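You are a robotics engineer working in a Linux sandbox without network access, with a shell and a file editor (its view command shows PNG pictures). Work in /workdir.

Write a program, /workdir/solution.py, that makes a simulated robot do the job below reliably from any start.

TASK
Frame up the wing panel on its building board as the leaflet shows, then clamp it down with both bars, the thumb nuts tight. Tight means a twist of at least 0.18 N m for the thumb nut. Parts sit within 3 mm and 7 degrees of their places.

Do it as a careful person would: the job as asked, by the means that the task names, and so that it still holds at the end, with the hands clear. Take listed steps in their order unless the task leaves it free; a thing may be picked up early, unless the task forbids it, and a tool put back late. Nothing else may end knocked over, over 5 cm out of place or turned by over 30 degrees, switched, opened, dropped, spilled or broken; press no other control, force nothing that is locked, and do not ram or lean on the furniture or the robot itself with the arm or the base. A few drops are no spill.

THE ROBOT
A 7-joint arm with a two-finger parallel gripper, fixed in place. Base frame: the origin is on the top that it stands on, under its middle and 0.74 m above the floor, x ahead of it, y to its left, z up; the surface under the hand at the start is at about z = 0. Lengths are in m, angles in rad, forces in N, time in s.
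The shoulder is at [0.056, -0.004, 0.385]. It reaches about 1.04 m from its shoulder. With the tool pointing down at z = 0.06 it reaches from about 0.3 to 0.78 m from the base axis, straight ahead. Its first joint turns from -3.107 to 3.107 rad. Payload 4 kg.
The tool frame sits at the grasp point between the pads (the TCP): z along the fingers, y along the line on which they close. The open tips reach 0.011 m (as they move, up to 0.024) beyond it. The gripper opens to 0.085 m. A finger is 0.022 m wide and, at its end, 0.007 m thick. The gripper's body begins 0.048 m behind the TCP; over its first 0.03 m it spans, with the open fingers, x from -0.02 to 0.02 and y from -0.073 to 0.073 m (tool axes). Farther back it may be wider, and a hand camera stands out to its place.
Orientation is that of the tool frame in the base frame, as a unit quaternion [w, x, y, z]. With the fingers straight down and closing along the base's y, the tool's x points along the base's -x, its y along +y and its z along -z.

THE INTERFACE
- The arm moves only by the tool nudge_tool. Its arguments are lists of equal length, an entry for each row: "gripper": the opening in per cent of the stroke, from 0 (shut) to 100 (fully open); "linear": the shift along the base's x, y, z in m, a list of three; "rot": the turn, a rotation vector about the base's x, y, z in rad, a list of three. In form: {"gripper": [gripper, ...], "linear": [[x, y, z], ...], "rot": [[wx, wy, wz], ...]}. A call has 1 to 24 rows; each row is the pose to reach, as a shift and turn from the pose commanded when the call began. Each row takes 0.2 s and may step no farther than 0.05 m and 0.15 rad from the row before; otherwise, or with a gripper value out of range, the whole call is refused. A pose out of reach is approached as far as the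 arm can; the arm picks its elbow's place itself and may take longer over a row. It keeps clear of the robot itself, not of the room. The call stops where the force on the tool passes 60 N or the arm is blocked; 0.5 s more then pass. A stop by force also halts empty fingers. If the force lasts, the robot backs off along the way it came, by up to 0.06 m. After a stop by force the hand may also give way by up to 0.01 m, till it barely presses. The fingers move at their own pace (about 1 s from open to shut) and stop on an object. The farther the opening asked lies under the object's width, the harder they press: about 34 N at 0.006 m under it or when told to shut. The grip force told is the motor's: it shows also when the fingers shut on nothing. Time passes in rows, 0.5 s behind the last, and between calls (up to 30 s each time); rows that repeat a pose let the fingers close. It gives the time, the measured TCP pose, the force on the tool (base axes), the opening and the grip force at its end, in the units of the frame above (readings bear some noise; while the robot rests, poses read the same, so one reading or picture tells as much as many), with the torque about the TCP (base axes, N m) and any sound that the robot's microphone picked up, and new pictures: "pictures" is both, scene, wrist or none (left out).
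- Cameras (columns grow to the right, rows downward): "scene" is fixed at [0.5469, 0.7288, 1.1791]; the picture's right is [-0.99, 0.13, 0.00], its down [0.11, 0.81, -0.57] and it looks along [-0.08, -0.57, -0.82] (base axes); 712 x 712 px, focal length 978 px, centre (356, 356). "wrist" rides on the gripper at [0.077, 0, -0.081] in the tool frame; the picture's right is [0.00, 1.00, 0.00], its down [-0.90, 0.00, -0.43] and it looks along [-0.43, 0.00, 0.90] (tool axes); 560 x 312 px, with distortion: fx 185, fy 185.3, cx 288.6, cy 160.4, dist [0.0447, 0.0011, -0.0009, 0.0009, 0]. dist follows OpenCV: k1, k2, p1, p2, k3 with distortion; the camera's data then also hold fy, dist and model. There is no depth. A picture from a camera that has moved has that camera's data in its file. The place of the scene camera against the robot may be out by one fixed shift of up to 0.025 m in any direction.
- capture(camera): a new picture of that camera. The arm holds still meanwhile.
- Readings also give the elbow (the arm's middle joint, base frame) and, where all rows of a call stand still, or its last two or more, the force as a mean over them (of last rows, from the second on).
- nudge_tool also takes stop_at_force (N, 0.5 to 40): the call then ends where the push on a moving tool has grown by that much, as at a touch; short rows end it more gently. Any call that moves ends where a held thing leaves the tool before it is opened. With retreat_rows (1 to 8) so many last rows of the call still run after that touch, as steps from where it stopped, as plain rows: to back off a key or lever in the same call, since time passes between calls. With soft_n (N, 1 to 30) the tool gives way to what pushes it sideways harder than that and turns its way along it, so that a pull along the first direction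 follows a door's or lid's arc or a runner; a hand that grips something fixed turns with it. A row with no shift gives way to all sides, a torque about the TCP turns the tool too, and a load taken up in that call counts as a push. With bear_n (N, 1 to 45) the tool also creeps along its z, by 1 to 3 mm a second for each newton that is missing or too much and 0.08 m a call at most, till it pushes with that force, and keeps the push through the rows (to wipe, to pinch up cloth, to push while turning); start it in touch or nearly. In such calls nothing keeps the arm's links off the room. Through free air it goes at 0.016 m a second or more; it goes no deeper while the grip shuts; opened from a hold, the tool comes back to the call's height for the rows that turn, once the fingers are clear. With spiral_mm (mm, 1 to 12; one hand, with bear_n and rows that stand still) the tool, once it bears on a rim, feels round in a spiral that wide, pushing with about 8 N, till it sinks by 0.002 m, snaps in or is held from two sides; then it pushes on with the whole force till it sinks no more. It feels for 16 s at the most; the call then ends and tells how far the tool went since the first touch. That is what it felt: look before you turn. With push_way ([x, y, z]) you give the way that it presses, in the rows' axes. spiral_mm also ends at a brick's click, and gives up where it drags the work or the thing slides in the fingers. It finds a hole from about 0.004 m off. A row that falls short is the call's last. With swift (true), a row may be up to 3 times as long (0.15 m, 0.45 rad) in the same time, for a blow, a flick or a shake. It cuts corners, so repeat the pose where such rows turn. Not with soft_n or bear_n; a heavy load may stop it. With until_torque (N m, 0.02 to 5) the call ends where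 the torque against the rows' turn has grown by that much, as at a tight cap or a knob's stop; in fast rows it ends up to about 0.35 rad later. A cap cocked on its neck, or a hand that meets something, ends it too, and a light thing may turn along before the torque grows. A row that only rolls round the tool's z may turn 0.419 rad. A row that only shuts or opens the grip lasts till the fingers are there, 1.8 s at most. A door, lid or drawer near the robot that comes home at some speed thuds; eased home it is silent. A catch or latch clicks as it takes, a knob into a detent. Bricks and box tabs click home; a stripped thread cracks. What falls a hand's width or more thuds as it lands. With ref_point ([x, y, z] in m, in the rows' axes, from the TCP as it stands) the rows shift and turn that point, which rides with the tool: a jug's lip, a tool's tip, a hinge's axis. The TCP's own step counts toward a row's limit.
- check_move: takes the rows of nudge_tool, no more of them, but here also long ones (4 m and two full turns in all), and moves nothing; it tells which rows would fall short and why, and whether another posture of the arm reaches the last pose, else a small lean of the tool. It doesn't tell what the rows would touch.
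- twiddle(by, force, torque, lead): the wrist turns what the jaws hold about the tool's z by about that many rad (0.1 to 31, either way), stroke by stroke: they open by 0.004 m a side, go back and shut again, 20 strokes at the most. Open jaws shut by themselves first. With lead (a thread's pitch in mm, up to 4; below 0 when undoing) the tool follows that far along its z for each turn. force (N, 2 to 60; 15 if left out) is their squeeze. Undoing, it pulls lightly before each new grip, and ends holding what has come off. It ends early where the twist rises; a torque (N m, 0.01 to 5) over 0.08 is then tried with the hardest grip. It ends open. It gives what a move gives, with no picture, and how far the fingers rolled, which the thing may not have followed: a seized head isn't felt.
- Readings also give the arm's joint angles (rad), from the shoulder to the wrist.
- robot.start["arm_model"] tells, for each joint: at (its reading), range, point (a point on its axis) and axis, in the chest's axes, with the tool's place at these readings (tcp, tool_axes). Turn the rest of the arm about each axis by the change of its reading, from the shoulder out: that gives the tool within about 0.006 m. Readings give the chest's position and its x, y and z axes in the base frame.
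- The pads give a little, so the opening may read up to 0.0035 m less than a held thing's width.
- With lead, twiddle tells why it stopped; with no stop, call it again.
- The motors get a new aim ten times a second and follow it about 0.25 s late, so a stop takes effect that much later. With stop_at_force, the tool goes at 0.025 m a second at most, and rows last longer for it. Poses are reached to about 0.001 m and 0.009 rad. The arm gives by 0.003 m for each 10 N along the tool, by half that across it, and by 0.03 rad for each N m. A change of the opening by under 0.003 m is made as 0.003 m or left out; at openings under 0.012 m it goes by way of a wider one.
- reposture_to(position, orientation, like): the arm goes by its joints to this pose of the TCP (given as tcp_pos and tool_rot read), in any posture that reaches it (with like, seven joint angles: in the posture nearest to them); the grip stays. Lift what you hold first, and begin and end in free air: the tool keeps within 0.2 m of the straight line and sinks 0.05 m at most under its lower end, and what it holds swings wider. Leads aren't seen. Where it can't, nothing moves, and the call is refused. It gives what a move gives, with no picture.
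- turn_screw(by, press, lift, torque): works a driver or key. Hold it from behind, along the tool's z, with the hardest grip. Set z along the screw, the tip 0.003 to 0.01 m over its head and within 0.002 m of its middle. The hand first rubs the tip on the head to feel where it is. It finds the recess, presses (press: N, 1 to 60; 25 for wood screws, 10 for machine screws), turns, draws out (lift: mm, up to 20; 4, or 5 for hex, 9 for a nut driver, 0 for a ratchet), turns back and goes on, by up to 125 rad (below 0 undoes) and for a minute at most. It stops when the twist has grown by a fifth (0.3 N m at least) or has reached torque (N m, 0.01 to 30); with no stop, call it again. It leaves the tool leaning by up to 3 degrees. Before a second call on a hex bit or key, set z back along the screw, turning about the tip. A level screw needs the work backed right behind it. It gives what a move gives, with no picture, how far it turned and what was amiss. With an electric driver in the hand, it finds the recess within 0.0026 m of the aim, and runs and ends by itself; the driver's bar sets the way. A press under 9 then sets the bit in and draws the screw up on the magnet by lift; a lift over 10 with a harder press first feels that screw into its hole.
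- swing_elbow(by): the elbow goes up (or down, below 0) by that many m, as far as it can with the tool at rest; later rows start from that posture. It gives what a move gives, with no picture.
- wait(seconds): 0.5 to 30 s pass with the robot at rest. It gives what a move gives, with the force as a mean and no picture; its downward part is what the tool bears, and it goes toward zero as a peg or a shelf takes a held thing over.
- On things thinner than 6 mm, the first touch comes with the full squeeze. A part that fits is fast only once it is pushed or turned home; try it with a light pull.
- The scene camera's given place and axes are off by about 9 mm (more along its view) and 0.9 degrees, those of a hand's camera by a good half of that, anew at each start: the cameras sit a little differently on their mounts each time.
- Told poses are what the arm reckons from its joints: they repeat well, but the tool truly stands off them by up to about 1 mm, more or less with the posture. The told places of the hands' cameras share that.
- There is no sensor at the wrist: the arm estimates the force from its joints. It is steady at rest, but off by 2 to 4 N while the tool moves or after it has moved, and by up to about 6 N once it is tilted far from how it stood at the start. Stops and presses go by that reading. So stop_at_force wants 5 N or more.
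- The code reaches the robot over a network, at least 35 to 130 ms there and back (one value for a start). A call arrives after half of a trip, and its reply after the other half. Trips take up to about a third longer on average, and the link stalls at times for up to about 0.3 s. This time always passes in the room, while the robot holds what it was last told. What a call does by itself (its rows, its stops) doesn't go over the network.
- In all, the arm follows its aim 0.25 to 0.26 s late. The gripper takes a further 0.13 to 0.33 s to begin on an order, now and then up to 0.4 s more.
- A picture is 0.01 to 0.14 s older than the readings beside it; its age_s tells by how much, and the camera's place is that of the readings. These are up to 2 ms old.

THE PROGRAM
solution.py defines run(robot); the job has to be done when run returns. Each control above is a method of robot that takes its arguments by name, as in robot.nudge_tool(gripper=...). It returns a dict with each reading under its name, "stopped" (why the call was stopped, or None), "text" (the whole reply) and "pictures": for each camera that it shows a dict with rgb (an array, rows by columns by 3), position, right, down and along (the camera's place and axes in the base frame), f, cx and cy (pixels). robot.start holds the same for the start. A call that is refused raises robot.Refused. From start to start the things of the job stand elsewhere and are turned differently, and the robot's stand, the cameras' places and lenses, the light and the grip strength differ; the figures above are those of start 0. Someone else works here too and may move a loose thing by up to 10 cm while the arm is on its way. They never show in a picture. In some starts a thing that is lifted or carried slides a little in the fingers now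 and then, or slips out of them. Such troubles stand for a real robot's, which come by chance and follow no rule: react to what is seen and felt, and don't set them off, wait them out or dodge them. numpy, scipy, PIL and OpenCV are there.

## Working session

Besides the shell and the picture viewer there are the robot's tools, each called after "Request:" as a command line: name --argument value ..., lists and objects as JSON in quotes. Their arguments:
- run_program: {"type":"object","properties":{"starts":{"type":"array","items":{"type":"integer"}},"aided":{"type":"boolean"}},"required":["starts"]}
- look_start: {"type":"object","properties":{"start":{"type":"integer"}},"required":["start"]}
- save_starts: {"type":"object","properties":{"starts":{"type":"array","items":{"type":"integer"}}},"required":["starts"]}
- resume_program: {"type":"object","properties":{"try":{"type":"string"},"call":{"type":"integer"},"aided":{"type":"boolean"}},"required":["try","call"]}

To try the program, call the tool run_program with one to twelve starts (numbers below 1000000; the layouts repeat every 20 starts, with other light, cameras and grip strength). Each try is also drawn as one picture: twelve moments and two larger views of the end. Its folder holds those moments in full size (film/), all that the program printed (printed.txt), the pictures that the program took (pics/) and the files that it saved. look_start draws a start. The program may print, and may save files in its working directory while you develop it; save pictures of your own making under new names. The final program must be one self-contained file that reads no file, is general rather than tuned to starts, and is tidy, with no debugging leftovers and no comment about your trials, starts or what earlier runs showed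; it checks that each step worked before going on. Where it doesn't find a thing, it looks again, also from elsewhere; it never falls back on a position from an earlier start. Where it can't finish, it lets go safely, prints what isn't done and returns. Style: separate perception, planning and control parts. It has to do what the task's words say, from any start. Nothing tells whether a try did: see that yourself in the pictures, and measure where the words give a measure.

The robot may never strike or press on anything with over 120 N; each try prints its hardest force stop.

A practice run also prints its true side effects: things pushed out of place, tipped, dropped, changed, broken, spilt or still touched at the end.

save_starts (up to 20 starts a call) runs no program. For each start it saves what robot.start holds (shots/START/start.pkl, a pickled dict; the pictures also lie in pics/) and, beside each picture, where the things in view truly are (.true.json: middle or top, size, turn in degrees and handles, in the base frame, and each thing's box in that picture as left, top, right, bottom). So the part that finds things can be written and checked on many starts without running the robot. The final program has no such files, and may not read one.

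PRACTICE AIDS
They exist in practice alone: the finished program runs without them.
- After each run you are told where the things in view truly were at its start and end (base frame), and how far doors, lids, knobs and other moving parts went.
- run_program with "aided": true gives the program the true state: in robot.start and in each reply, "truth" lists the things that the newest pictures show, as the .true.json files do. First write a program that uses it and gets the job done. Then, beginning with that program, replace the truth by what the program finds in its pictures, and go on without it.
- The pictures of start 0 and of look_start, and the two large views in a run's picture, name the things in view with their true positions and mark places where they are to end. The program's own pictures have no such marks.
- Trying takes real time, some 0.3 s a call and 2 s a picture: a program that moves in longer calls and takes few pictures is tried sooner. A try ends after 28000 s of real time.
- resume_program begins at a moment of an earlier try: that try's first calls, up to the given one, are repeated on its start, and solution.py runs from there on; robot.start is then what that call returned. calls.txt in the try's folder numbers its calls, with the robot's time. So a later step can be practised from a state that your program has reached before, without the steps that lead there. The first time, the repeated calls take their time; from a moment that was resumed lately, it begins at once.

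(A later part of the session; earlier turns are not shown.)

```bash
cd /workdir; cat src/g_builder.py
```

```text
class Builder:
    """Puts the parts in their seats, one by one."""

    HOVER = 24 * MM
    ATTEMPTS, PATIENCE = 20, 3000
    # Where to aim, across and along a part, each time that it does not go in.
    PROBES = np.array([(0, 0), (0, 1.5), (0, -1.5), (1, 0), (-1, 0), (0, 0), (1.5, 1), (-1.5, -1),
                       (-1.5, 1), (1.5, -1), (0, 3), (0, -3)]) * MM
    # Where the parts that slide home by themselves are let go, from their seats.
    RIB_START, TIP_START = pose(8.5 * MM * Z), pose((0.6 * MM, 0, 6.5 * MM))
    THREAD, PITCH, TORQUE = 6.5 * MM, 1.0, 0.3

    def __init__(self, robot):
        self.arm = Arm(robot)
        self.lookout = Lookout(self.arm)
        self.seated, self.tight, self.tip_aim = {}, set(), 0.0

    def build(self):
        self.lookout.survey()
        for seat in SEATS:
            self.install(seat)
        self.review()

    def is_done(self, part, seat):
        return misfit(part, seat) < 1 and (seat.kind is not NUT or seat in self.tight)

    def review(self):
        """Looks the panel over once more, and strikes off any part that has left its seat."""
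        lookout = self.lookout
        views = lookout.views_of(lookout.board_looks())
        for seat, part in list(self.seated.items()):
            fit = rest_fit(part, best_views(part, views, 7), lookout.others(part), MM)
            if fit.support < lookout.PLAUSIBLE or misfit(fit.part, seat) > 1.5:
                found = lookout.confirm(part, lookout.others(part))
                if not found or misfit(found, seat) > 1.5:
                    del self.seated[seat]

    def choose(self, seat):
        """The loose part of the seat's kind to go on with.

        One that lies on the frame comes first, then one that stands ready. Of those that block one
        another, the fallen one is dealt with.
        """
        lookout = self.lookout
        loose = [p for p in lookout.parts if p.kind is seat.kind and p not in self.seated.values()]
        if not loose:
            loose = [lookout.search(seat, lookout.parts)]
            lookout.parts += loose

        def rank(part):
            has_room = self.arm.space.clutter(lookout.others(part)).has_room(part)
            return (not is_over_board(part.middle), not has_room, has_room != (part.pose[2, 2] > 0.95),
                    norm(part.middle - seat.middle))

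        return min(loose, key=rank)

    def install(self, seat):
        """Works on a seat until the camera shows a part home in it."""
        probes = itertools.cycle(self.PROBES)
        for _ in range(self.ATTEMPTS):
            if self.arm.reading["time_s"] > self.PATIENCE:
                break
            part = self.choose(seat)
            try:
                self.advance(part, seat, probes)
            except Setback:
                self.let_go()
            self.lookout.locate(part)
            if self.is_done(part, seat):
                part.pose, self.seated[seat] = seat.pose, part
                return
            if seat.kind is TIP_BLOCK:
                self.correct_tip_aim(part.middle - seat.middle)
        raise Trouble(f"the {seat.kind.name} would not go home")

    def advance(self, part, seat, probes):
        """Puts a part in its seat or, if it lies too badly for that, rearranges it."""
        between_combs = POST_STATIONS[0] <= round(seat.middle[0] / MM) <= POST_STATIONS[1]
        put_in = {NUT: self.screw_on, TIP_BLOCK: self.peg_on}.get(
            seat.kind, self.slot_in if between_combs else self.start_in)
        if not lies_askew(part, seat):
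            with contextlib.suppress(NoGrasp):
                return put_in(part, seat, probes)
        return self.rearrange(part)

    def withdraw(self, opening):
        """Opens the fingers and lifts them clear."""
        self.arm.set_opening(opening)
        self.arm.rise_to(Workspace.TRAVEL_HEIGHT)

    def let_go(self):
        """Sets down whatever the fingers still hold, and lifts them clear."""
        arm = self.arm
        for _ in range(3):
            with contextlib.suppress(Setback):
                if arm.is_holding:
                    arm.touch(raised(arm.tool, tip_reach(0) - arm.tool[2, 3]), 8)
                self.withdraw(arm.width + 7 * MM if arm.is_holding else arm.opening)
                return

    def take_aim(self, part, pick):
        """The pose for a pick, corrected by a last look at the part from just over it.

        A part that has been found here again and again is trusted even if this look is poor.
        """
        kind, lookout = part.kind, self.lookout
        spread = np.r_[[2 * MM] * 2, 0.3 * MM, [0.2 * DEG] * 2, 2 * MM / max(kind.length, 0.1)]
        spread[kind.along] /= 20 if kind.is_long else 1
        fit = fit_part(part, [lookout.view()], lookout.others(part), spread,
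                       axes=part.stance.turn[:3, :3])
        if fit.support >= 0.5 and fit.matches >= 10:
            pick, part.pose = fit.part.pose @ inv(part.pose) @ pick, fit.part.pose
        elif part.balks < 3:
            raise Setback("the part is not where it was")
        return pick

    def pick(self, part, stance, goals, leeway):
        """Takes up a part so that it can go to one of the goals; gives the grip and that goal."""
        arm = self.arm
        grasp, goal = arm.space.grasp(part, stance, self.lookout.others(part), goals, leeway)
        opening = arm.opening = round(grasp.bite.opening, 3)
        part.balks += 1
        arm.straighten()
        arm.travel(backed(grasp.pick, Workspace.APPROACH))
        pick = self.take_aim(part, grasp.pick)
        arm.settle_at(backed(pick, 0.02))
        if arm.touch(pick) > 2 * MM:
            raise Setback("the fingers met something on the way")
        if stance.height < 4 * MM:
            arm.bottom_out(5 * MM)
        arm.set_opening(0)
        slip = apply(inv(pick), arm.tool[:3, 3])
        if stance is not part.stance and arm.width > stance.width + 2 * MM:
            arm.follow([raised(arm.tool, 8 * MM)], step=3 * MM, settle=3)
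        is_square = stance is not part.kind.upright or -4.5 * MM < arm.width - stance.width < 2 * MM
        if not (arm.is_holding and is_square):
            arm.follow([pick], step=3 * MM)
            self.withdraw(opening)
            raise Setback("the fingers did not shut on the part")
        part.balks = 0
        return grasp.grip @ pose((slip[0], 0, slip[2])), goal

    def held(self, part, grip):
        """The grip, with any slide between the pads that the camera shows.

        Gives None for a tip block that has tilted there: it needs a truer aim than that allows.
        """
        arm, kind = self.arm, part.kind
        view, others = self.lookout.view(), self.lookout.others(part)
        spread = np.r_[0.1 * MM + 3 * MM * kind.axis, [0.02 * DEG] * 3]
        if kind is NUT:
            spread[kind.across] = 3 * MM
        if kind is TIP_BLOCK:
            spread[[kind.across, 5]] = 0.4 * MM, 1.5 * DEG
        fits = [fit_part(Part(kind, arm.tool @ inv(grip)), [view], others, spread, (9, 5, 2.5),
                         slide=slide * MM) for slide in (0, -5, 5)]
        fit = max(fits, key=lambda fit: worth_of(fit) + 0.03 * (fit is fits[0]))
        if kind is TIP_BLOCK and fit.support < 0.8 and part.put_backs < 2:
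            return None
        return inv(fit.part.pose) @ arm.tool if fit.matches >= 10 else grip

    @contextlib.contextmanager
    def holding(self, part, goals):
        """Takes a part to just over one of the goals; gives the tool's pose for that goal.

        A short part is first looked at in the fingers. When the block ends, the part is let go.
        """
        arm, kind = self.arm, part.kind
        grip, goal = self.pick(part, kind.upright, goals, EXACT)
        origin = part.pose
        with self.carrying(part, grip) as load:
            arm.travel(raised(goal @ grip, self.HOVER) if kind.is_long else
                       arm.space.unfolded(showing(Part(kind, goal), grip)), load)
            if not arm.is_holding:
                raise Setback("the fingers are empty")
            true_grip = grip if kind.is_long else self.held(part, grip)
        if true_grip is None:
            part.put_backs += 1
            self.set_down(part, grip, origin, squares=False)
            raise Setback("the part has tilted in the fingers")
        with self.carrying(part, true_grip):
            yield goal @ true_grip
        self.withdraw(kind.width + 7 * MM)
        if misfit(part, Part(kind, goal)) < 1.5:
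            part.pose = goal

    def lower(self, tool, probes, perch, depth=0.0):
        """Lowers the held part, and tries here and there while it perches so high up."""
        arm = self.arm
        along = direction(heading_and_tilt(tool)[0])
        for across_by, along_by in itertools.islice(probes, 5):
            aim = pose(across_by * np.cross(Z, along) + along_by * along) @ tool
            arm.rise_to(aim[2, 3] + self.HOVER - MM, step=8 * MM)
            arm.settle_at(raised(aim, self.HOVER))
            arm.touch(raised(aim, -depth), 12)
            if arm.tool[2, 3] < aim[2, 3] + perch:
                return

    def slot_in(self, part, seat, probes):
        """Lowers a strip, a rib or a bar to the bottom of its slots, or over its posts."""
        with self.holding(part, [seat.pose @ twin for twin in part.kind.symmetries]) as tool:
            self.lower(tool, probes, (3.5 if part.kind.is_long else 6) * MM, 2 * MM)

    def start_in(self, part, seat, probes):
        """Starts a rib in its slots and lets it slide home.

        This is for ribs outside the combs, where any pressure would lever the spars out.
        """
        with self.holding(part, [self.RIB_START @ seat.pose]) as tool:
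            self.lower(tool, [next(probes) / 2], 0)
        part.pose = seat.pose

    def peg_on(self, part, seat, probes):
        """Starts the tip block on its tenons and lets it slide home.

        It comes down wide of the main spar's shoulder, which stands higher than the tenons.
        """
        arm, wide = self.arm, pose(3 * MM * X)
        with self.holding(part, [self.TIP_START @ seat.pose]) as tool:
            aim = pose((next(probes)[0] / 2, self.tip_aim, 0)) @ tool
            arm.settle_at(wide @ raised(aim, self.HOVER))
            arm.follow([wide @ raised(aim, 3 * MM)], step=5 * MM, settle=1)
            arm.settle_at(raised(aim, 3 * MM))
            arm.touch(aim, 12)
        part.pose = seat.pose

    def correct_tip_aim(self, miss):
        """Aims the tip block away from the side where it lies, if it has come down on its tenons."""
        if norm(miss * FLAT) < 8 * MM:
            step = np.sign(miss[1]) * np.clip(abs(miss[1]), 0.8 * MM, 1.5 * MM)
            self.tip_aim = np.clip(self.tip_aim - step, -2 * MM, 2 * MM)

    def screw_on(self, part, seat, probes):
        """Slips a nut over its stud, down to where the thread takes, and tightens it."""
        start = raised(seat.pose, self.THREAD)
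        if norm((part.middle - seat.middle)[:2]) > 3 * MM or part.middle[2] > start[2, 3] + 3 * MM:
            goals = [start @ pose(turn=angle * Z) for angle in np.arange(0, 360, 30) * DEG]
            with self.holding(part, goals) as tool:
                self.lower(tool, probes, 4 * MM)
        if self.tighten(seat):
            part.pose = seat.pose
            self.tight.add(seat)

    def tighten(self, seat):
        """Turns a nut down until it stands still against the torque; tells whether it got there."""
        arm, opening = self.arm, NUT.width + 9 * MM
        heading = heading_of(seat.middle - arm.space.shoulder)
        tool = seat.pose @ grip_on(NUT.upright, 0 * Z, heading, 0)
        stops = 0
        for _ in range(8):
            arm.opening = opening
            arm.straighten()
            arm.travel(raised(tool, self.HOVER))
            arm.settle_at(tool)
            turned, stopped = arm.twiddle(by=15, lead=self.PITCH, torque=self.TORQUE,
                                          force=40 if stops else 15)
            if arm.width < NUT.width:
                raise Setback("the fingers have lost the nut")
            stops += stopped
            if stops > 3 or stops > 1 and stopped and turned < 1:
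                break
        self.withdraw(opening)
        return stops > 1

    def rearrange(self, part):
        """Brings a part that has fallen badly a step nearer to standing upright in the open."""
        kind, stance = part.kind, part.stance
        if stance is kind.upright:
            ways = []
        elif stance.height > stance.width:
            ways = [self.tumble]
        elif kind is NUT:
            ways = [self.tip_on_edge]
        else:
            ways = [self.prop if kind.height > kind.width else self.topple]
        for way in (self.stand_up, *ways, self.lay_out):
            with contextlib.suppress(NoGrasp):
                return way(part)
        return self.drag(part)

    def berths(self, part, stance, roll=0.0, drop=0.0):
        """Poses for a part in a stance at bare spots; rolled further, and higher up, if asked."""
        kind = part.kind
        rest = pose((stance.height / 2 + drop) * Z, roll * kind.axis) @ inv(stance.turn)
        yaws = np.arange(0, 360, 45 if kind is NUT else 180) + 90 * kind.along
        return [spot @ pose(turn=yaw * DEG * Z) @ rest
                for spot in self.lookout.clearings(part) for yaw in yaws]

    @contextlib.contextmanager
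    def carrying(self, part, grip):
        """Gives the held part as a load, and notes where the hand has it when the block ends."""
        try:
            yield Part(part.kind, inv(grip))
        finally:
            part.pose = self.arm.tool @ inv(grip)

    def set_down(self, part, grip, goal, squares=True):
        """Puts the held part down at a goal; the fingers may shut once more to stand it square."""
        arm = self.arm
        with self.carrying(part, grip) as load:
            arm.travel(raised(goal @ grip, self.HOVER), load)
            arm.touch(raised(goal @ grip, -8 * MM), 8)
        part.pose, opening = goal, arm.width + (9 if arm.is_holding else 40) * MM
        if squares:
            arm.set_opening(opening)
            arm.set_opening(0)
        self.withdraw(opening)

    def stand_up(self, part):
        """Takes a part by its proper sides, however awkwardly, and stands it on a bare spot."""
        upright = part.kind.upright
        self.set_down(part, *self.pick(part, upright, self.berths(part, upright), LOOSE))

    def shift(self, part, goals):
        """Takes a part as it lies, and lays it the same way up at one of the goals."""
        leeway = RIB_NOSE if part.kind in RIBS and part.stance.width > part.stance.height else LOOSE
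        self.set_down(part, *self.pick(part, part.stance, goals, leeway), squares=False)

    def lay_out(self, part):
        self.shift(part, self.berths(part, part.stance))

    def prop(self, part):
        self.shift(part, self.arm.space.props(part, self.lookout.others(part)))

    def tip_on_edge(self, part):
        """Stands an upturned nut on its rim, by taking it at a lean and leaning the other way."""
        goals = self.arm.space.rim_stands(self.berths(part, NUT.stances[1]), self.lookout.others(part))
        self.set_down(part, *self.pick(part, part.stance, goals, LEANING), squares=False)

    def tumble(self, part):
        """Lets a part that stands on edge fall over toward upright, at a bare spot."""
        arm, stance = self.arm, part.stance
        roll = 40 * DEG * np.sign(turn_of(stance.turn) @ part.kind.axis)
        grip, goal = self.pick(part, stance, self.berths(part, stance, roll, 12 * MM), LOOSE)
        with self.carrying(part, grip) as load:
            arm.travel(raised(goal @ grip, self.HOVER), load)
            arm.follow([goal @ grip], step=8 * MM)
        part.pose = moved_to(goal, np.r_[goal[:2, 3], stance.height / 2])
        arm.set_opening(arm.width + 16 * MM)
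        arm.follow([backed(goal @ grip, 2 * Workspace.APPROACH)], step=15 * MM)

    def topple(self, part):
        """Turns a flat part a quarter over, by letting it tip on the lower pad of a raised hand.

        If it cannot be taken squarely and in balance, it is first just laid on a bare spot.
        """
        arm, kind, stance = self.arm, part.kind, part.stance
        grip, goal = self.pick(part, stance, self.berths(part, stance), LOOSE)
        tool = goal @ grip
        if (tool[2, 2] > -0.99 or abs(arm.width - stance.width) > 1.5 * MM
                or abs((grip[:3, 3] - kind.balance) @ kind.axis) > 7 * MM):
            return self.set_down(part, grip, goal, squares=False)
        side = 1 if grip[2, 1] > 0 else -1
        down, sloping = arm.space.ramp(side, np.arctan2(stance.height, stance.width) + 9 * DEG)
        with self.carrying(part, grip) as load:
            arm.travel(down, load)
            arm.travel(sloping)
            arm.set_opening(max(np.hypot(stance.width, stance.height) + 5 * MM, 14 * MM))
            arm.set_opening(0)
            arm.travel(down)
        turned = pose(turn=np.pi / 2 * unit(np.cross(side * tool[:3, 1], Z))) @ goal
        goal = moved_to(turned, np.r_[goal[:2, 3], stance.width / 2])
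        return self.set_down(part, inv(goal) @ tool, goal)

    def drag(self, part):
        """Slides a part along under the fingertips, to where there is room to take it."""
        arm = self.arm
        drags = arm.space.drags(part, self.lookout.others(part))
        if not drags:
            raise Trouble(f"the {part.kind.name} is stuck where the fingers cannot get at it")
        tool, shift = drags[part.balks // 2 % len(drags)]
        part.balks += 1
        arm.opening = 0.0
        arm.travel(raised(tool, self.HOVER))
        arm.touch(raised(tool, -6 * MM), 8)
        arm.follow([pose(shift) @ arm.tool], step=3 * MM, bear_n=6, push_way=[0, 0, -1])
        part.pose = pose(shift) @ part.pose
        self.withdraw(0)
```

```bash
cd /workdir; cat src/d_planning.py
```

```text
# ======================================================================================
# Planning
# ======================================================================================

class Chain:
    """The arm's kinematics, in the base frame."""

    def __init__(self, start):
        model, chest = start["arm_model"], np.array(start["chest position"])
        self.home = np.array(model["at"])
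        self.points, self.axes = np.array(model["point"]) + chest, unit(np.array(model["axis"]))
        self.limits = np.array(model["range"])
        self.tool = pose_from_axes(model["tcp"] + chest, model["tool_axes"])
        self.shoulder = np.r_[self.points[0, :2], self.points[1, 2]]

    def forward(self, joints):
        """The tool's pose, and its motion for a turn of each joint."""
        link, points, axes = np.eye(4), [], []
        for point, axis, angle in zip(self.points, self.axes, joints - self.home):
            points.append(apply(link, point))
            axes.append(link[:3, :3] @ axis)
            link = link @ pose(point, axis * angle) @ pose(-point)
        tool = link @ self.tool
        return tool, np.vstack([np.cross(axes, tool[:3, 3] - points).T, np.transpose(axes)])

    def posture(self, goal):
        """Joint angles with the elbow up that bring the tool to a pose, or None."""
        bearing = heading_of(apply(goal, WRIST) - self.shoulder)
        heading, tilt = heading_and_tilt(goal)
        joints = np.array([bearing, 0.8, 0, 1.8, 0, 0.6 - norm(tilt), wrapped(heading - bearing)])
        for _ in range(80):
            tool, slopes = self.forward(joints)
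            miss = np.r_[goal[:3, 3] - tool[:3, 3], turn_of(goal @ inv(tool))]
            if norm(miss) < 1e-3:
                return joints
            step = slopes.T @ np.linalg.solve(slopes @ slopes.T + 1e-4 * np.eye(6), miss)
            joints = np.clip(joints + step / max(1, norm(step) / 0.4), *(self.limits.T * 0.98))
        return None


def misfit(part, seat):
    """How far a part is from a seat, as a share of what is allowed."""
    kind = part.kind
    if kind is NUT:
        return max(norm(part.middle - seat.middle) / SEAT_PLAY,
                   np.arccos(min(part.pose[2, 2], 1)) / SEAT_TURN)
    offsets = [inv(seat.pose) @ part.pose @ twin for twin in kind.symmetries]
    return min(max(norm(apply(offset, kind.ends) - kind.ends, axis=1).max() / SEAT_PLAY,
                   norm(offset[:3, 3]) / (0.75 * SEAT_PLAY), norm(turn_of(offset)) / SEAT_TURN)
               for offset in offsets)


def lies_askew(part, seat):
    """Whether a part has to be stood up before it can go to its seat.

    The pads do not square a tilted nut, and a tilted tip block rolls out of its shallow hold unless
    it hangs on its tenons.
    """
    return (part.kind in (NUT, TIP_BLOCK) and part.pose[2, 2] < np.cos(10 * DEG)
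            and norm((part.middle - seat.middle) * FLAT) > SEAT_PLAY)


def grip_on(stance, spot, heading, lean):
    """The tool's pose on a part in a stance: the pads down to a spot, leaning along themselves."""
    depth = stance.height / 2 - spot[2]
    sine, cosine = abs(np.sin(lean)) + 1e-9, np.cos(lean)
    inset = max((min(depth / sine, FINGER_WIDTH) * cosine - depth * sine / cosine) / 2,
                FINGER_WIDTH * cosine - stance.length / 2)
    low_side = -X if lean > 0 else X
    corner = tool_pose(spot, heading) @ pose(inset * low_side, lean * Y)
    return corner @ pose(-FINGER_WIDTH / 2 * low_side - tip_reach(stance.width) * Z)


def showing(seat, grip):
    """A pose near a seat in which the camera sees the held part's near end against plain ground."""
    kind = seat.kind
    at = pose((60 * MM if kind is TIP_BLOCK else -10 * MM * np.sign(seat.middle[0]), 0, 45 * MM))
    at = at @ seat.pose
    if kind in RIBS:
        eye = apply(at @ grip, EYE)
        end = min(apply(at, kind.ends), key=lambda end: norm(end - eye))
        behind = end + (end - eye) * (end[2] - 24 * MM) / (eye[2] - end[2])
        at = pose((np.sign(end[1]) * 41 * MM - behind[1]) * Y) @ at
    return at @ grip


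# A place for the pads on a part: the frame that the hand is square to, the fingertips' spot and the
# hand's heading in it, the opening to come with, and how awkward the place is.
Bite = namedtuple("Bite", "frame spot heading opening cost")
# grip is the tool's pose in the frame of the held part; pick is its pose as the fingers shut.
Grasp = namedtuple("Grasp", "grip pick bite")


class NoGrasp(Trouble):
    """The part cannot be taken from where it lies."""


# How far the pads may be from their usual place on a part: slides along it, the most skew across
# it, and leans along it.
Leeway = namedtuple("Leeway", "slides skew leans", defaults=[np.arange(-50, 51, 2.5)])
EXACT = Leeway(both_ways(0, 3, 6, 12, 24, 38), 9)
LOOSE = Leeway(EXACT.slides + both_ways(18, 30, 44, 60, 100, 140, 156, 168), 72)
COARSE = Leeway(both_ways(0, 24, 44, 168), 9, both_ways(0, 10, 20, 35, 50))
LEANING = Leeway([0], 9, both_ways(40, 45, 50))
# Pads that take a flat rib by its edges keep hold of it only near its nose.
RIB_NOSE = Leeway([-20, -25, -30, -35], 20)


class Clutter:
    """What stands round a part, and where that leaves the fingers room."""

    SPARES = np.array([11, 7, 4]) * MM

    def __init__(self, plates, obstacles, others):
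        self.ground = Solids(TABLE + BOARD[:1] + plates)
        self.things = Solids(BOARD[1:] + obstacles + solids_of(others))
        self.all = Solids(BOARD + plates + obstacles + solids_of(others))
        self.parts = Solids(BOARD[1:2] + solids_of(others))

    def admits(self, tool, opening):
        opening = round(opening, 3)
        fingers = finger_prisms(opening)
        return (self.things.gap(fingers, tool) > 0.3 * MM and self.ground.gap(fingers, tool) > -2 * MM
                and self.parts.gap(jaw_prisms(opening), tool) > 0)

    @staticmethod
    def places(part, stance, leeway):
        """The hand's headings on a part, slides along it, and skews to it.

        Skewed pads turn a part square to themselves, unless they near the diagonal of its section.
        """
        kind, level = part.kind, part.pose @ stance.turn
        is_round = kind is NUT and stance.width > stance.height
        headings = heading_of(kind.axis) + np.arange(0, 180, 15 if is_round else 180) * DEG
        tipped = np.arctan2(level[2, :3] @ np.cross(Z, kind.axis), level[2, 2]) / DEG
        most = np.clip(79 - np.arctan2(stance.width, stance.height) / DEG, 20, None)
        skews = np.r_[both_ways(0, 3, 6, 9), -np.sign(tipped) * np.arange(
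            12, min(abs(tipped) + 3, most, leeway.skew + 1), 3)]
        slides = np.array([0] if kind is NUT else leeway.slides)
        return itertools.product(headings, slides * MM, [0] if is_round else skews * DEG)

    @staticmethod
    def spans(kind, stance, slide, skew, leeway):
        """Spots for the fingertips at a place on a part, the deepest first, and the width there."""
        spot = stance.hold + slide * kind.axis
        if abs(spot @ kind.axis) > kind.length / 2 - 6 * MM:
            return
        if stance is kind.upright and abs(skew) < 10 * DEG:
            other = -stance.height / 2 if kind in (TIP_BLOCK, NUT) else stance.height / 2 - 7 * MM
            for level in [spot[2]] if leeway is EXACT else sorted((spot[2], other)):
                yield np.r_[spot[:2], level], stance.width
            return
        points = apply(inv(stance.turn @ pose(turn=skew * kind.axis)), kind.points)
        section = points[np.abs((points - spot) @ kind.axis) < FINGER_WIDTH / 2]
        low, size = section.min(axis=0), np.ptp(section, axis=0)
        spot[kind.across] = (low + size / 2)[kind.across]
        for rise in (0, size[2] / 3) if abs(skew) < 30 * DEG else (MM,):
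            yield np.r_[spot[:2], low[2] - MM + rise], size[kind.across]

    def bites(self, part, stance, leeway):
        """The places where the pads have room to take a part by the sides it has in a stance."""
        kind = part.kind
        favourite = (0, 0, 24, -24)[part.balks % 4] * MM
        for heading, slide, skew in self.places(part, stance, leeway):
            frame = part.pose @ stance.turn @ pose(turn=skew * kind.axis)
            if frame[2, 2] < np.cos((100 if kind is NUT else 58) * DEG):
                continue
            for rank, (spot, width) in enumerate(self.spans(kind, stance, slide, skew, leeway)):
                point = apply(frame, spot)
                spot[2] += np.clip(self.ground.top_at(point) - MM - point[2], 0, stance.height / 2)
                tool = min((frame @ grip_on(stance, spot, heading, lean * DEG)
                            for lean in ((0,) if frame[2, 2] > 0.5 else (45, -45))),
                           key=lambda tool: tool[2, 2])
                if self.admits(tool, width + self.SPARES[-1]):
                    spare = next(spare for spare in self.SPARES if self.admits(tool, width + spare))
                    cost = abs(slide - favourite) / MM + 10 * rank + 5 * abs(skew) / DEG
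                    yield Bite(frame, spot, heading, width + spare, cost)

    def clears_hand(self, tool):
        return min(solids.gap(HAND_BODY, tool) for solids in (self.ground, self.things)) > 3 * MM

    def has_room(self, part):
        return any(self.bites(part, part.stance, EXACT))


class Workspace:
    """Which poses the hand can take over the table, and the ways between them."""

    SPAN = 0.256, 0.725
    ROLL, BEND = 2.6, 110 * DEG
    TRAVEL_HEIGHT, APPROACH = 0.1, 0.03
    HUB = 0.08 * Y
    SIGHT = np.array([-np.sin(10 * DEG), 0, np.cos(10 * DEG)])

    def __init__(self, chain, board, leaflet):
        self.shoulder = apply(inv(board), chain.shoulder)
        self.upper_arm, self.forearm = norm(np.diff(chain.points[1::2], axis=0), axis=1)
        self.leaflet, self.plates, self.rails = leaflet, [], []
        self.fixtures = Solids(placed(ROBOT_STAND, inv(board)) + backdrop(*leaflet))

    def clutter(self, others):
        return Clutter(self.plates, self.rails + backdrop(*self.leaflet), others)

    def is_on_table(self, point):
        foot, end = self.leaflet
        return point[1] < foot - 5 * MM or point[0] > end

    def stretch(self, tool):
        """The wrist's distance and bearing from the shoulder, and the hand's roll on the arm."""
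        wrist = apply(tool, WRIST) - self.shoulder
        bearing = heading_of(wrist)
        return norm(wrist), bearing, wrapped(heading_and_tilt(tool)[0] - bearing)

    def reaches(self, tool):
        """Whether the arm gets to a pose without over-stretching, or over-turning its wrist."""
        span, bearing, roll = self.stretch(tool)
        if not self.SPAN[0] < span < self.SPAN[1] or abs(roll) > self.ROLL:
            return False
        droop = np.arccos((span + (self.forearm ** 2 - self.upper_arm ** 2) / span) / 2 / self.forearm)
        pitch = np.arcsin((apply(tool, WRIST) - self.shoulder)[2] / span) - droop
        forearm = np.cos(pitch) * direction(bearing) + np.sin(pitch) * Z
        return forearm @ tool[:3, 2] > np.cos(self.BEND)

    def is_clear(self, tool, opening, margin):
        return self.fixtures.gap(HAND_BODY + finger_prisms(opening), tool) > margin

    def viewpoint(self, target, heading, tilt, distance):
        """A pose that looks at a target, as near to a heading and tilt as the arm can, or None."""
        outward = np.cross(-Z, direction(heading_of(target - self.shoulder)))
        options = itertools.product(np.arange(-40, 66, 5), np.arange(-150, 181, 30), (0, 0.04, 0.1))
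        for lean, turn, back in sorted(options, key=lambda o: abs(o[0]) + abs(o[1]) / 4 + 300 * o[2]):
            tool = tool_pose(target, heading + turn * DEG, tilt + lean * DEG * outward)
            tool = tool @ pose(-EYE - (distance + back) * self.SIGHT)
            if (tool[2, 3] > self.TRAVEL_HEIGHT and self.reaches(tool)
                    and self.is_clear(tool, STROKE, 18 * MM)):
                return tool
        return None

    def unfolded(self, tool, least_span=SPAN[0]):
        """A pose moved outward, if need be, to where the wrist is so far from the shoulder."""
        wrist = apply(tool, WRIST) - self.shoulder
        missing = np.sqrt(max(least_span ** 2 - wrist[2] ** 2, 0)) - norm(wrist[:2])
        return pose(max(missing, 0) * direction(heading_of(wrist))) @ tool

    def sweep(self, start, goal, last_joint):
        """Poses from start to goal: straight, unless that would fold or wind up the arm."""
        (span, bearing, roll), (end_span, end_bearing, end_roll) = map(self.stretch, (start, goal))
        (heading, tilt), (_, end_tilt) = map(heading_and_tilt, (start, goal))
        if abs(roll) > self.ROLL - 0.4 and abs(last_joint) > 1.5:
            roll = last_joint + wrapped(roll - last_joint)
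        turn = end_roll - roll + wrapped(end_bearing - bearing)
        shift = goal[:3, 3] - start[:3, 3]
        count = int(max(norm(shift) / 0.036, (abs(turn) + norm(end_tilt - tilt)) / 0.1)) + 1
        least_span = min(span, end_span, self.SPAN[0] + 0.01)
        poses = []
        for share in np.arange(1, count) / count:
            tool = tool_pose(start[:3, 3] + share * shift, heading + share * turn,
                             tilt + share * (end_tilt - tilt))
            poses.append(self.unfolded(tool, least_span))
        return poses + [goal]

    def hub(self, height, roll=0.0):
        """An easy pose over the board."""
        return tool_pose(self.HUB + height * Z, heading_of(self.HUB - self.shoulder) + roll)

    def route(self, start, goal, opening, last_joint, load=None):
        """Poses that lead up from the start, across and down to the goal.

        The load is a held part, with its pose in the tool's frame.
        """
        def is_clear(tool):
            lowest = min(apply(tool, prism.corners)[:, 2].min() for prism in HAND_BODY)
            return lowest > (STUD_TOP + 8) * MM and self.is_clear(tool, opening, 2 * MM) and (
                load is None or self.fixtures.gap(load.kind.prisms, tool @ load.pose) > 2 * MM)

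        for height in self.TRAVEL_HEIGHT + np.arange(0, 0.26, 0.05):
            first, last = (raised(tool, max(height - tool[2, 3], 0)) for tool in (start, goal))
            hub = self.hub(max(height, last[2, 3]), self.stretch(last)[2])
            direct = self.sweep(first, last, last_joint)
            for across in (direct, self.sweep(first, hub, last_joint) + self.sweep(hub, last, 0)):
                if all(map(is_clear, across[1:])):
                    eased = [raised(start, rise) for rise in (8 * MM, 20 * MM)
                             if start[2, 3] + rise < first[2, 3]]
                    return [*eased, first, *across, goal]
        raise Setback("there is no clear way for the hand")

    def can_work(self, tool, opening, margin):
        """Whether the hand can get to a pose from the free air over it, and back there."""
        tools = [tool] + [moved_to(tool, np.r_[at[:2, 3], self.TRAVEL_HEIGHT])
                          for at in (tool, backed(tool, self.APPROACH))]
        return (all(map(self.reaches, tools))
                and all(self.is_clear(at, round(opening, 3), margin) for at in tools))

    def suits(self, tool, opening, clutter):
        """Whether the hand can work at a pose, with the fingers so far open."""
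        return (self.can_work(tool, opening, 3 * MM) and clutter.admits(tool, opening)
                and clutter.clears_hand(tool))

    def grasps(self, part, stance, clutter, leeway):
        """The grasps that can take a part by the sides it has in a stance, the handiest first."""
        options = []
        for bite in clutter.bites(part, stance, leeway):
            for heading in (bite.heading, bite.heading + np.pi):
                roll = self.stretch(bite.frame @ tool_pose(bite.spot, heading))[2]
                options += [(bite.cost + 4 * abs(roll) + abs(lean), bite, heading, lean)
                            for lean in leeway.leans]
        for _, bite, heading, lean in sorted(options, key=lambda option: option[0]):
            grip = grip_on(stance, bite.spot, heading, lean * DEG)
            if self.suits(bite.frame @ grip, bite.opening, clutter):
                yield Grasp(stance.turn @ grip, bite.frame @ grip, bite)

    def grasp(self, part, stance, others, goals, leeway):
        """A grasp that can take the part and leave it at one of the goals; and that goal."""
        clutter = self.clutter(others)
        for grasp in self.grasps(part, stance, clutter, leeway) if goals else ():
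            for goal in goals:
                if self.suits(goal @ grasp.grip, stance.width + 4 * MM, clutter):
                    return grasp, goal
        raise NoGrasp(f"the {part.kind.name} cannot be taken from where it lies")

    @staticmethod
    def pressers(part, along):
        """Poses in which the shut fingertips bear on a part, the squarest first."""
        kind = part.kind
        top = apply(part.pose, kind.corners * (1 - kind.axis))[:, 2].max()
        tips = np.array([(x, y, tip_reach(0) / MM) for x in (-11, 11) for y in (-7, 7)]) * MM
        slides = [slide for slide in both_ways(0, 15, 30, 45) if abs(slide) * MM < kind.length / 2]
        for tilt, slide, side, quarters in itertools.product(
                both_ways(0, 15, 30), slides, both_ways(0, 0.15, 0.3, 0.5), (0, 2, 1, 3)):
            spot = np.r_[part.middle[:2], top - 1.5 * MM] + slide * MM * part.axis
            spot += side * part.stance.width * np.cross(Z, along)
            tool = tool_pose(spot, heading_of(along) + quarters * np.pi / 2, tilt * DEG * X)
            corners = apply(tool, tips)
            yield pose(spot - corners[corners[:, 2] < corners[:, 2].min() + MM].mean(axis=0)) @ tool

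    def drags(self, part, others):
        """Ways to slide a part under the shut fingertips: their pose on it, and a shift.

        The shortest that bring the part to where it can be taken come first. One that lies nearly
        square to the board goes squarely, as the gaps between the board and the racks do.
        """
        kind, clutter = part.kind, self.clutter(others)
        tightest = min(clutter.all.gap(kind.prisms, part.pose), 0) - MM
        heading = heading_of(part.axis)
        off_square = wrapped(4 * heading) / 4
        along = direction(heading - off_square * (abs(off_square) < 10 * DEG))

        def can_press(tool):
            return clutter.all.gap(finger_prisms(0), tool) > MM / 2 and self.can_work(tool, 0, 3 * MM)

        pressers, options = list(filter(can_press, self.pressers(part, along))), []
        for way in (np.cross(Z, along), np.cross(along, Z), along, -along):
            free, path, roomy, option = pressers, [], 0, None
            for shift in np.outer(np.r_[3:30:3, 30:160:6], way * MM):
                path.insert(0, pose(shift))
                moved = Part(kind, path[0] @ part.pose)
                free = list(itertools.dropwhile(
                    lambda tool: not all(can_press(step @ tool) for step in path), free))
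                if roomy == 3 or not free or clutter.all.gap(kind.prisms, moved.pose) < tightest:
                    break
                roomy += any(self.grasps(moved, moved.stance, clutter, COARSE))
                option = (-roomy, norm(shift) if roomy else -norm(shift)), free[0], shift
            options += [option] if option else []
        return [option[1:] for option in sorted(options, key=lambda option: option[0])]

    def clearings(self, kind, others):
        """Spots on the table, in easy reach, where a part can lie: frames with x along it.

        A long part lies along the board. A short one lies across the arm, which can then take it
        either way round.
        """
        things = self.clutter(others).all
        room = [box((-kind.length / 2 / MM, kind.length / 2 / MM), (-15, 15), (1, 60))]
        points = ground_grid((0.05, 0.04), (0.45, 0.21), 35 * MM).reshape(-1, 3)
        for point in sorted(points, key=lambda point: abs(norm((point - self.shoulder)[:2]) - 0.45)):
            bearing = heading_of(point - self.shoulder)
            spot = pose(point, (0 if kind.is_long else bearing + np.pi / 2) * Z)
            tools = [tool_pose(point, heading_of(way * spot[:3, 0])) for way in (1, -1)]
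            if (min(things.gap(room, spot), self.fixtures.gap(room, spot)) > 20 * MM
                    and any(self.can_work(tool, STROKE, 10 * MM) for tool in tools)):
                yield spot

    def props(self, part, others):
        """Poses for a part on its side in which a finger can get under it, the handiest first.

        A rib has its nose on the board's near edge, and a spar lies across the combs. Other strips
        lie along that edge, stand out over one end of the board, and must not roll toward the edge.
        """
        kind, stance, length = part.kind, part.stance, part.kind.length / MM
        if kind in RIBS:
            places = [(x, BOARD_Y[0] - 30, BOARD_TOP, 180) for x in range(-190, 191, 20)]
        elif kind in SPARS:
            places = [(np.mean(POST_STATIONS), 41, COMB_TOP, yaw) for yaw in (0, 180)]
        else:
            y = PIN_Y - (COLLAR_WIDTH + stance.width / MM) / 2 - 1.2
            section = apply(inv(stance.turn), kind.corners - kind.balance)
            base = section[section[:, 2] < section[:, 2].min() + 0.1 * MM, 1]
            places = [(x, y, BOARD_TOP, yaw) for yaw, way in ((0, 1), (180, -1))
                      if (way * base).min() < -2 * MM
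                      for x in np.add(BOARD_X, np.array([1, -1]) * (length / 2 - 45))]
        rests = [pose(np.array(place) * MM + stance.height / 2 * Z, yaw * DEG * Z) @ inv(stance.turn)
                 for *place, yaw in places]
        things, clutter = Solids(placed(POSTS) + solids_of(others)), self.clutter(others)
        options = []
        for rest in sorted(rests, key=lambda at: abs(norm(at[:3, 3] - self.shoulder) - 0.6)):
            if (len(options) < 4 and things.gap(kind.prisms, rest) > (15 * MM if kind in RIBS else 0)
                    and self.fixtures.gap(kind.prisms, rest) > 15 * MM):
                grasps = self.grasps(Part(kind, rest), kind.upright, clutter, LOOSE)
                options += [(grasp.bite.cost // 20, rest) for grasp in itertools.islice(grasps, 1)]
        return [rest for _, rest in sorted(options, key=lambda option: option[0])]

    def rim_stands(self, berths, others):
        """Of the poses for a nut on its rim, a few from which it can be stood up; at any spin."""
        clutter = self.clutter(others)
        handy = sorted(berths, key=lambda berth: -len(list(
            self.grasps(Part(NUT, berth), NUT.upright, clutter, LEANING))))
        return [berth @ pose(turn=spin * DEG * Z) for berth in handy[:6] for spin in range(0, 360, 30)]

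    def ramp(self, upper_side, slope):
        """Two poses high over the table: one pointing down, and one with the fingers sloping up.

        In the second, the pad on the given side of the tool's y lies over the other one.
        """
        bearing = np.arcsin(-self.shoulder[1] / 0.77)
        bearing = np.pi - bearing if self.shoulder[0] > 0 else bearing
        outward, foot = direction(bearing), self.shoulder * FLAT
        heading = bearing + upper_side * np.pi / 2
        tilt = (np.pi / 2 + slope) * np.cross(-Z, outward)
        return (tool_pose(foot + 0.5 * outward + 0.25 * Z, heading),
                tool_pose(foot + 0.77 * outward + 0.33 * Z, heading, tilt))
```

```bash
cd /workdir; cat src/b_kit.py | sed -n 1,255p; cat src/h_run.py
```

```text
# ======================================================================================
# The kit, the workplace and the hand
# ======================================================================================

# A way for a part to rest: turn takes its frame to one with z up, in which the rest is given.
Stance = namedtuple("Stance", "turn length width height hold")


class Kind:
    """A kind of part. Its frame is at its middle, with the axes that it has on the board.

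    colour names the paint that shows it best and gives the range of its redness. along is its long
    axis. hold tells where on that axis, and how high, the fingertips take it. symmetries are the
    turns that leave it as it is.
    """

    def __init__(self, name, prisms, colour, along, hold, symmetries=()):
        self.name, self.prisms = name, prisms
        self.paint, *self.redness = colour
        self.along, self.across = along, 1 - along
        self.axis = np.eye(3)[along]
        self.symmetries = [pose()] + [pose(turn=turn) for turn in symmetries]
        self.corners = np.vstack([prism.corners for prism in prisms])
        self.size = np.ptp(self.corners, axis=0)
        self.length, self.width, self.height = self.size[[along, 1 - along, 2]]
        self.is_long = self.length > 0.2
        self.ends = np.outer((-0.5, 0.5), self.length * self.axis)
        self.upright = Stance(pose(), self.length, self.width, self.height,
                              (hold[0] * self.axis + hold[1] * Z) * MM)
        self.stances = [self.upright]
        self.balance = np.average([prism.centroid for prism in prisms], axis=0,
                                  weights=[prism.volume for prism in prisms])
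        for quarters in (1, 2, 3):
            width, height = np.roll((self.width, self.height), quarters)
            self.stances.append(Stance(pose(turn=quarters * np.pi / 2 * self.axis), self.length, width,
                                       height, self.balance * self.axis - (height / 2 + MM) * Z))
        samples = []
        for start, end, face, other_face in (edge for prism in prisms for edge in prism.edges):
            count = int(np.clip(norm(end - start) / (3 * MM), 2, 40))
            samples += [(start + (end - start) * share, unit(end - start), face, other_face)
                        for share in (np.arange(count) + 1) / (count + 1)]
        self.points, self.tangents, self.faces, self.other_faces = np.swapaxes(samples, 0, 1)

    def rests(self):
        """The poses in which it lies steady, with its long axis level, on a top at z = 0."""
        section = (self.corners - self.balance) * (1 - self.axis)
        ring = section[ConvexHull(section[:, [self.across, 2]]).vertices]
        for start, end in zip(ring, np.roll(ring, -1, axis=0)):
            side = unit(end - start)
            if start @ side < 0 < end @ side:
                down = start - (start @ side) * side
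                rest = pose(turn=np.arctan2(np.cross(Z, down) @ self.axis, -down[2]) * self.axis)
                yield raised(rest, -apply(rest, self.corners)[:, 2].min())


@dataclass(eq=False)
class Part:
    """A part, or a seat for one.

    balks counts the times in a row that the fingers failed to take it, and put_backs the times that
    it sat badly in them.
    """

    kind: Kind
    pose: np.ndarray
    balks: int = 0
    put_backs: int = 0

    @property
    def middle(self):
        return self.pose[:3, 3]

    @property
    def axis(self):
        return self.pose[:3, self.kind.along]

    @property
    def solids(self):
        return placed(self.kind.prisms, self.pose)

    @property
    def stance(self):
        return max(self.kind.stances, key=lambda stance: (self.pose @ stance.turn)[2, 2])

    @property
    def bottom(self):
        return apply(self.pose, self.kind.corners)[:, 2].min()

    def level_axis(self):
        """Spins the frame of a tilted nut, which is round, until its long axis is level again."""
        if self.kind is NUT and abs(self.pose[2, 2]) < 0.9:
            self.pose = self.pose @ pose(turn=heading_of(self.pose[2]) * Z)

    def covers(self, point):
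        """Whether a point lies in the part, or over or under it."""
        level = np.r_[point[:2], self.middle[2]]
        return (np.abs(apply(inv(self.pose), level)) < self.kind.size / 2 + 5 * MM).all()


def solids_of(parts):
    return [solid for part in parts for solid in part.solids]


def spar_prisms(height):
    floor = -height / 2
    return [box((-193, 164), (-1.5, 1.5), (floor, -floor)),
            box((164, 193), (-1.5, 1.5), (floor, floor + 4)),
            box((170.5, 180.5), (-1.5, 1.5), (floor + 4, floor + 11))]


def strip_prisms(*section):
    return [Prism(0, -177, 177, section)]


LIGHT_WOOD, DARK_WOOD = ("warm", 0.1, 0.54), ("warm", 0.54, 0.73)
RED, GOLD, GREEN = ("warm", 0.73, 1.2), ("warm", 0.0, 0.54), ("green", -np.inf, np.inf)
HALF_TURNS = np.pi * np.eye(3)
RIB_PRISMS = [Prism(0, -1.5, 1.5, [
    (-51, -9.5), (51, -9.5), (51, -2), (34, 2.5), (19, 5.8), (3, 8.5), (-11, 9.5), (-21, 9.5),
    (-30, 8.6), (-38, 6.8), (-45, 4.3), (-51, 1)])]
TIP_PRISMS = [Prism(2, -5, 5, [
    (-18.5, 56), (-18.5, -56), (-2.3, -53.9), (9.5, -44.4), (16.4, -29.2), (18.6, -7.8),
    (17.6, 18.3), (11.5, 38.6), (-0.1, 50.9)])]

MAIN_SPAR = Kind("main spar", spar_prisms(16), DARK_WOOD, 0, (0, -6))
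REAR_SPAR = Kind("rear spar", spar_prisms(11), LIGHT_WOOD, 0, (0, -4.5))
TRAILING_EDGE = Kind("trailing edge", strip_prisms((-11, -3.5), (11, -3.5), (11, -2), (-11, 3.5)),
                     LIGHT_WOOD, 0, (0, -6.5))
LEADING_EDGE = Kind("leading edge", strip_prisms((3, -5.25), (3, 5.25), (0, 4.5), (-2.3, 2),
                                                 (-3, -0.5), (-3, -5.25)), LIGHT_WOOD, 0, (4, -6))
STRINGER = Kind("top stringer", [box((-177, 177), (-2.5, 2.5), (-3.5, 3.5))], RED, 0, (4, -5.5),
                HALF_TURNS)
ROOT_RIB = Kind("root rib", RIB_PRISMS, DARK_WOOD, 1, (4, -1.5))
WING_RIB = Kind("wing rib", RIB_PRISMS, LIGHT_WOOD, 1, (4, -3))
TIP_BLOCK = Kind("tip block", TIP_PRISMS, LIGHT_WOOD, 1, (22, 1))
SPARS, RIBS = (MAIN_SPAR, REAR_SPAR), (ROOT_RIB, WING_RIB)
BAR = Kind("bar", [box((-7, 7), (-86, 86), (-4, 4))], GREEN, 1, (0, -2), HALF_TURNS)
NUT = Kind("thumb nut", [cylinder(0, 0, 26, (-3.5, 6.5), sides=16), cylinder(0, 0, 14, (-6.5, -3.5))],
           GOLD, 1, (0, -2), [np.pi * Z])

RIB_STATIONS = np.arange(-187, 156, 38)
POST_STATIONS = (-130, 98)
PIN_Y, STUD_Y, STUD_TOP, COLLAR_WIDTH, COMB_TOP = -69, 85, 57, 12, 23

# The leaflet's steps, in their order: what goes in, and where its middle ends.
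SEATS = [Part(kind, pose(np.array(middle) * MM)) for kind, middle in [
    (MAIN_SPAR, (-4, -21, 26)),
    (REAR_SPAR, (-4, 29, 23.5)),
    (TRAILING_EDGE, (-20, 62.2, 21.5)),
    *((ROOT_RIB, (x, 0, 27.5)) for x in RIB_STATIONS[:2]),
    *((WING_RIB, (x, 0, 27.5)) for x in RIB_STATIONS[2:]),
    (LEADING_EDGE, (-20, -54, 23.25)),
    (STRINGER, (-20, 0, 32.5)),
    (TIP_BLOCK, (179.4, 3.4, 27)),
    *((BAR, (x, 8, 41)) for x in POST_STATIONS),
    *((NUT, (x, STUD_Y, 51.5)) for x in POST_STATIONS)]]
SEAT_PLAY, SEAT_TURN = 3 * MM, 7 * DEG

BOARD_X, BOARD_Y, BOARD_TOP, BOARD_RIM = (-207, 208), (-84, 99), 12, 4
# Lines printed on the plan, as (place, width).
RIB_LINES = [(x, 3) for x in RIB_STATIONS]
SPAN_LINES = [(-54, 6), (-21, 3), (0, 5), (29, 3), (62.2, 22)]
JIG_BLOCKS = [box((-205, -197.3), (-60, 75), (12, 25)),
              *(box((x - 4, x + 4), (-62.7, 78.6), (12, COMB_TOP)) for x in POST_STATIONS),
              *(box((x, x + 8), (y - 5, y + 5), (12, 25))
                for x, y in ((157.3, -54), (157.3, 62), (189.3, -21), (189.3, 29)))]
POSTS = [cylinder(x, y, diameter, zs) for x in POST_STATIONS
         for y, top in ((PIN_Y, 50), (STUD_Y, STUD_TOP))
         for diameter, zs in ((COLLAR_WIDTH, (12, 37)), (6.5, (37, top)))]
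BOARD = placed([box(BOARD_X, BOARD_Y, (-50, BOARD_TOP)), *JIG_BLOCKS, *POSTS])
# What is as brown as the parts: the board's rim and the lines for the root ribs.
BROWN_PATCHES = placed([
    *(box((x, x + way * BOARD_RIM), BOARD_Y, (0, BOARD_TOP)) for x, way in zip(BOARD_X, (1, -1))),
    *(box(BOARD_X, (y, y + way * BOARD_RIM), (0, BOARD_TOP)) for y, way in zip(BOARD_Y, (1, -1))),
    *(box((x - 1.5, x + 1.5), (-51, 51), (BOARD_TOP - 0.1, BOARD_TOP)) for x in RIB_STATIONS[:2])])
TABLE = placed([box((-2000, 2000), (-2000, 2000), (-50, 0))])
GROUND = Solids(TABLE + BOARD[:1])


def is_over_board(point):
    return BOARD_X[0] < point[0] / MM < BOARD_X[1] and BOARD_Y[0] < point[1] / MM < BOARD_Y[1]


# The piece of rack that goes with a part as it is laid out: how far its plate reaches along and
# across the part, where its two rails cross the part, and how high they stand.
Cradle = namedtuple("Cradle", "along across rails top")
CRADLES = {
    **dict.fromkeys(SPARS, Cradle((-133, 109), (-12, 12), (-126, 102), 16)),
    **dict.fromkeys((TRAILING_EDGE, LEADING_EDGE, STRINGER),
                    Cradle((-117, 125), (-15, 17), (-110, 118), 16)),
    **dict.fromkeys(RIBS, Cradle((-41, 44), (-13, 13), (-37, 39), 14.5)),
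    TIP_BLOCK: Cradle((-58, 58), (-33, 99), (-35, 35), 12),
    BAR: Cradle((-61, 61), (-30, 30), (-50, 50), 12)}
PLATE_TOP, RAIL_WIDTH = 4, 7


def racks_under(parts):
    """The plates and the rails of the racks that carry the parts."""
    plates, rails = [], []
    for part in parts:
        kind, cradle = part.kind, CRADLES.get(part.kind)
        if cradle and part.bottom > 6 * MM:
            at = pose((*part.middle[:2], 0), heading_of(part.pose[:3, 0]) * Z)
            order = slice(None, None, 1 if kind.along == 0 else -1)
            plates.append((box(*(cradle.along, cradle.across)[order], (0, PLATE_TOP)), at))
            for rail, reach in itertools.product(cradle.rails, np.clip(cradle.across, -30, 30)):
                along = rail - RAIL_WIDTH / 2, rail + RAIL_WIDTH / 2
                across = np.sign(reach) * (kind.width / MM + 1) / 2, reach
                rails.append((box(*(along, across)[order], (0, cradle.top)), at))
    return plates, rails


STROKE, FINGER_WIDTH = 85 * MM, 22 * MM
WRIST = np.array([0, 0, -309.5]) * MM
EYE = np.array([77, 0, -81]) * MM
HAND_BODY = [box((-42, 42), (-45, 45), (-320, -75)), box((-62, -30), (-22, 22), (-100, -55)),
             box((40, 102), (-25, 25), (-120, -68)), box((0, 82), (-47, 47), (-165, -112))]
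ROBOT_STAND = [box((-100, 122), (-132, 222), (55, 102)), cylinder(0, 50, 190, (0, 55)),
               cylinder(60, 0, 110, (100, 440)), cylinder(-60, 170, 90, (100, 1200))]


def backdrop(foot, end):
    """The leaflet's stand, from the line of its foot to its end, and the wall behind it."""
    stand = Prism(0, -900, 4, [(0, 0), (100, 285), (200, 0), (200, 285)])
    return placed([stand, box((-1500, 1500), (135, 400), (0, 1500))], pose((end, foot, 0)))


def tip_reach(opening):
    """How far the fingertips reach beyond the TCP."""
    link = 57 * MM
    return np.sqrt(link ** 2 - (opening / 2 - 5 * MM) ** 2) - 32.8 * MM


@functools.lru_cache(maxsize=None)
def finger_prisms(opening):
    inner, tip = opening / 2 / MM, tip_reach(opening) / MM
    prisms = []
    for side in (1, -1):
        outlines = (
            (11, itertools.product((inner, inner + 7), (tip - 38, tip))),
            (7, itertools.product((inner + 7, inner + 13), (tip - 44, tip - 6))),
            (17, [(inner + 2.5, tip - 35), (inner + 14, tip - 35), (20, -90), (6, -90)]),
            (12, [(inner + 12, tip - 44), (inner + 30, tip - 42), (inner + 33, tip - 50),
                  (max(66, inner + 30), -66), (30, -90)]))
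        prisms += [Prism(0, -half, half, np.array(list(outline)) * (side, 1))
                   for half, outline in outlines]
    return prisms


@functools.lru_cache(maxsize=None)
def jaw_prisms(opening):
    """The space between the pads."""
    inner, tip = opening / 2 / MM, tip_reach(opening) / MM
    return [box((-11, 11), (-inner, inner), (tip - 38, tip))]


def run(robot):
    builder = Builder(robot)
    try:
        builder.build()
    except (Trouble, robot.Refused) as trouble:
        print(f"Stopped: {trouble}.")
        with contextlib.suppress(Trouble, robot.Refused):
            builder.let_go()
    undone = [seat.kind.name for seat in SEATS if seat not in builder.seated]
    print(f"Not done: {', '.join(undone)}." if undone else "The panel is framed up and clamped down.")
```

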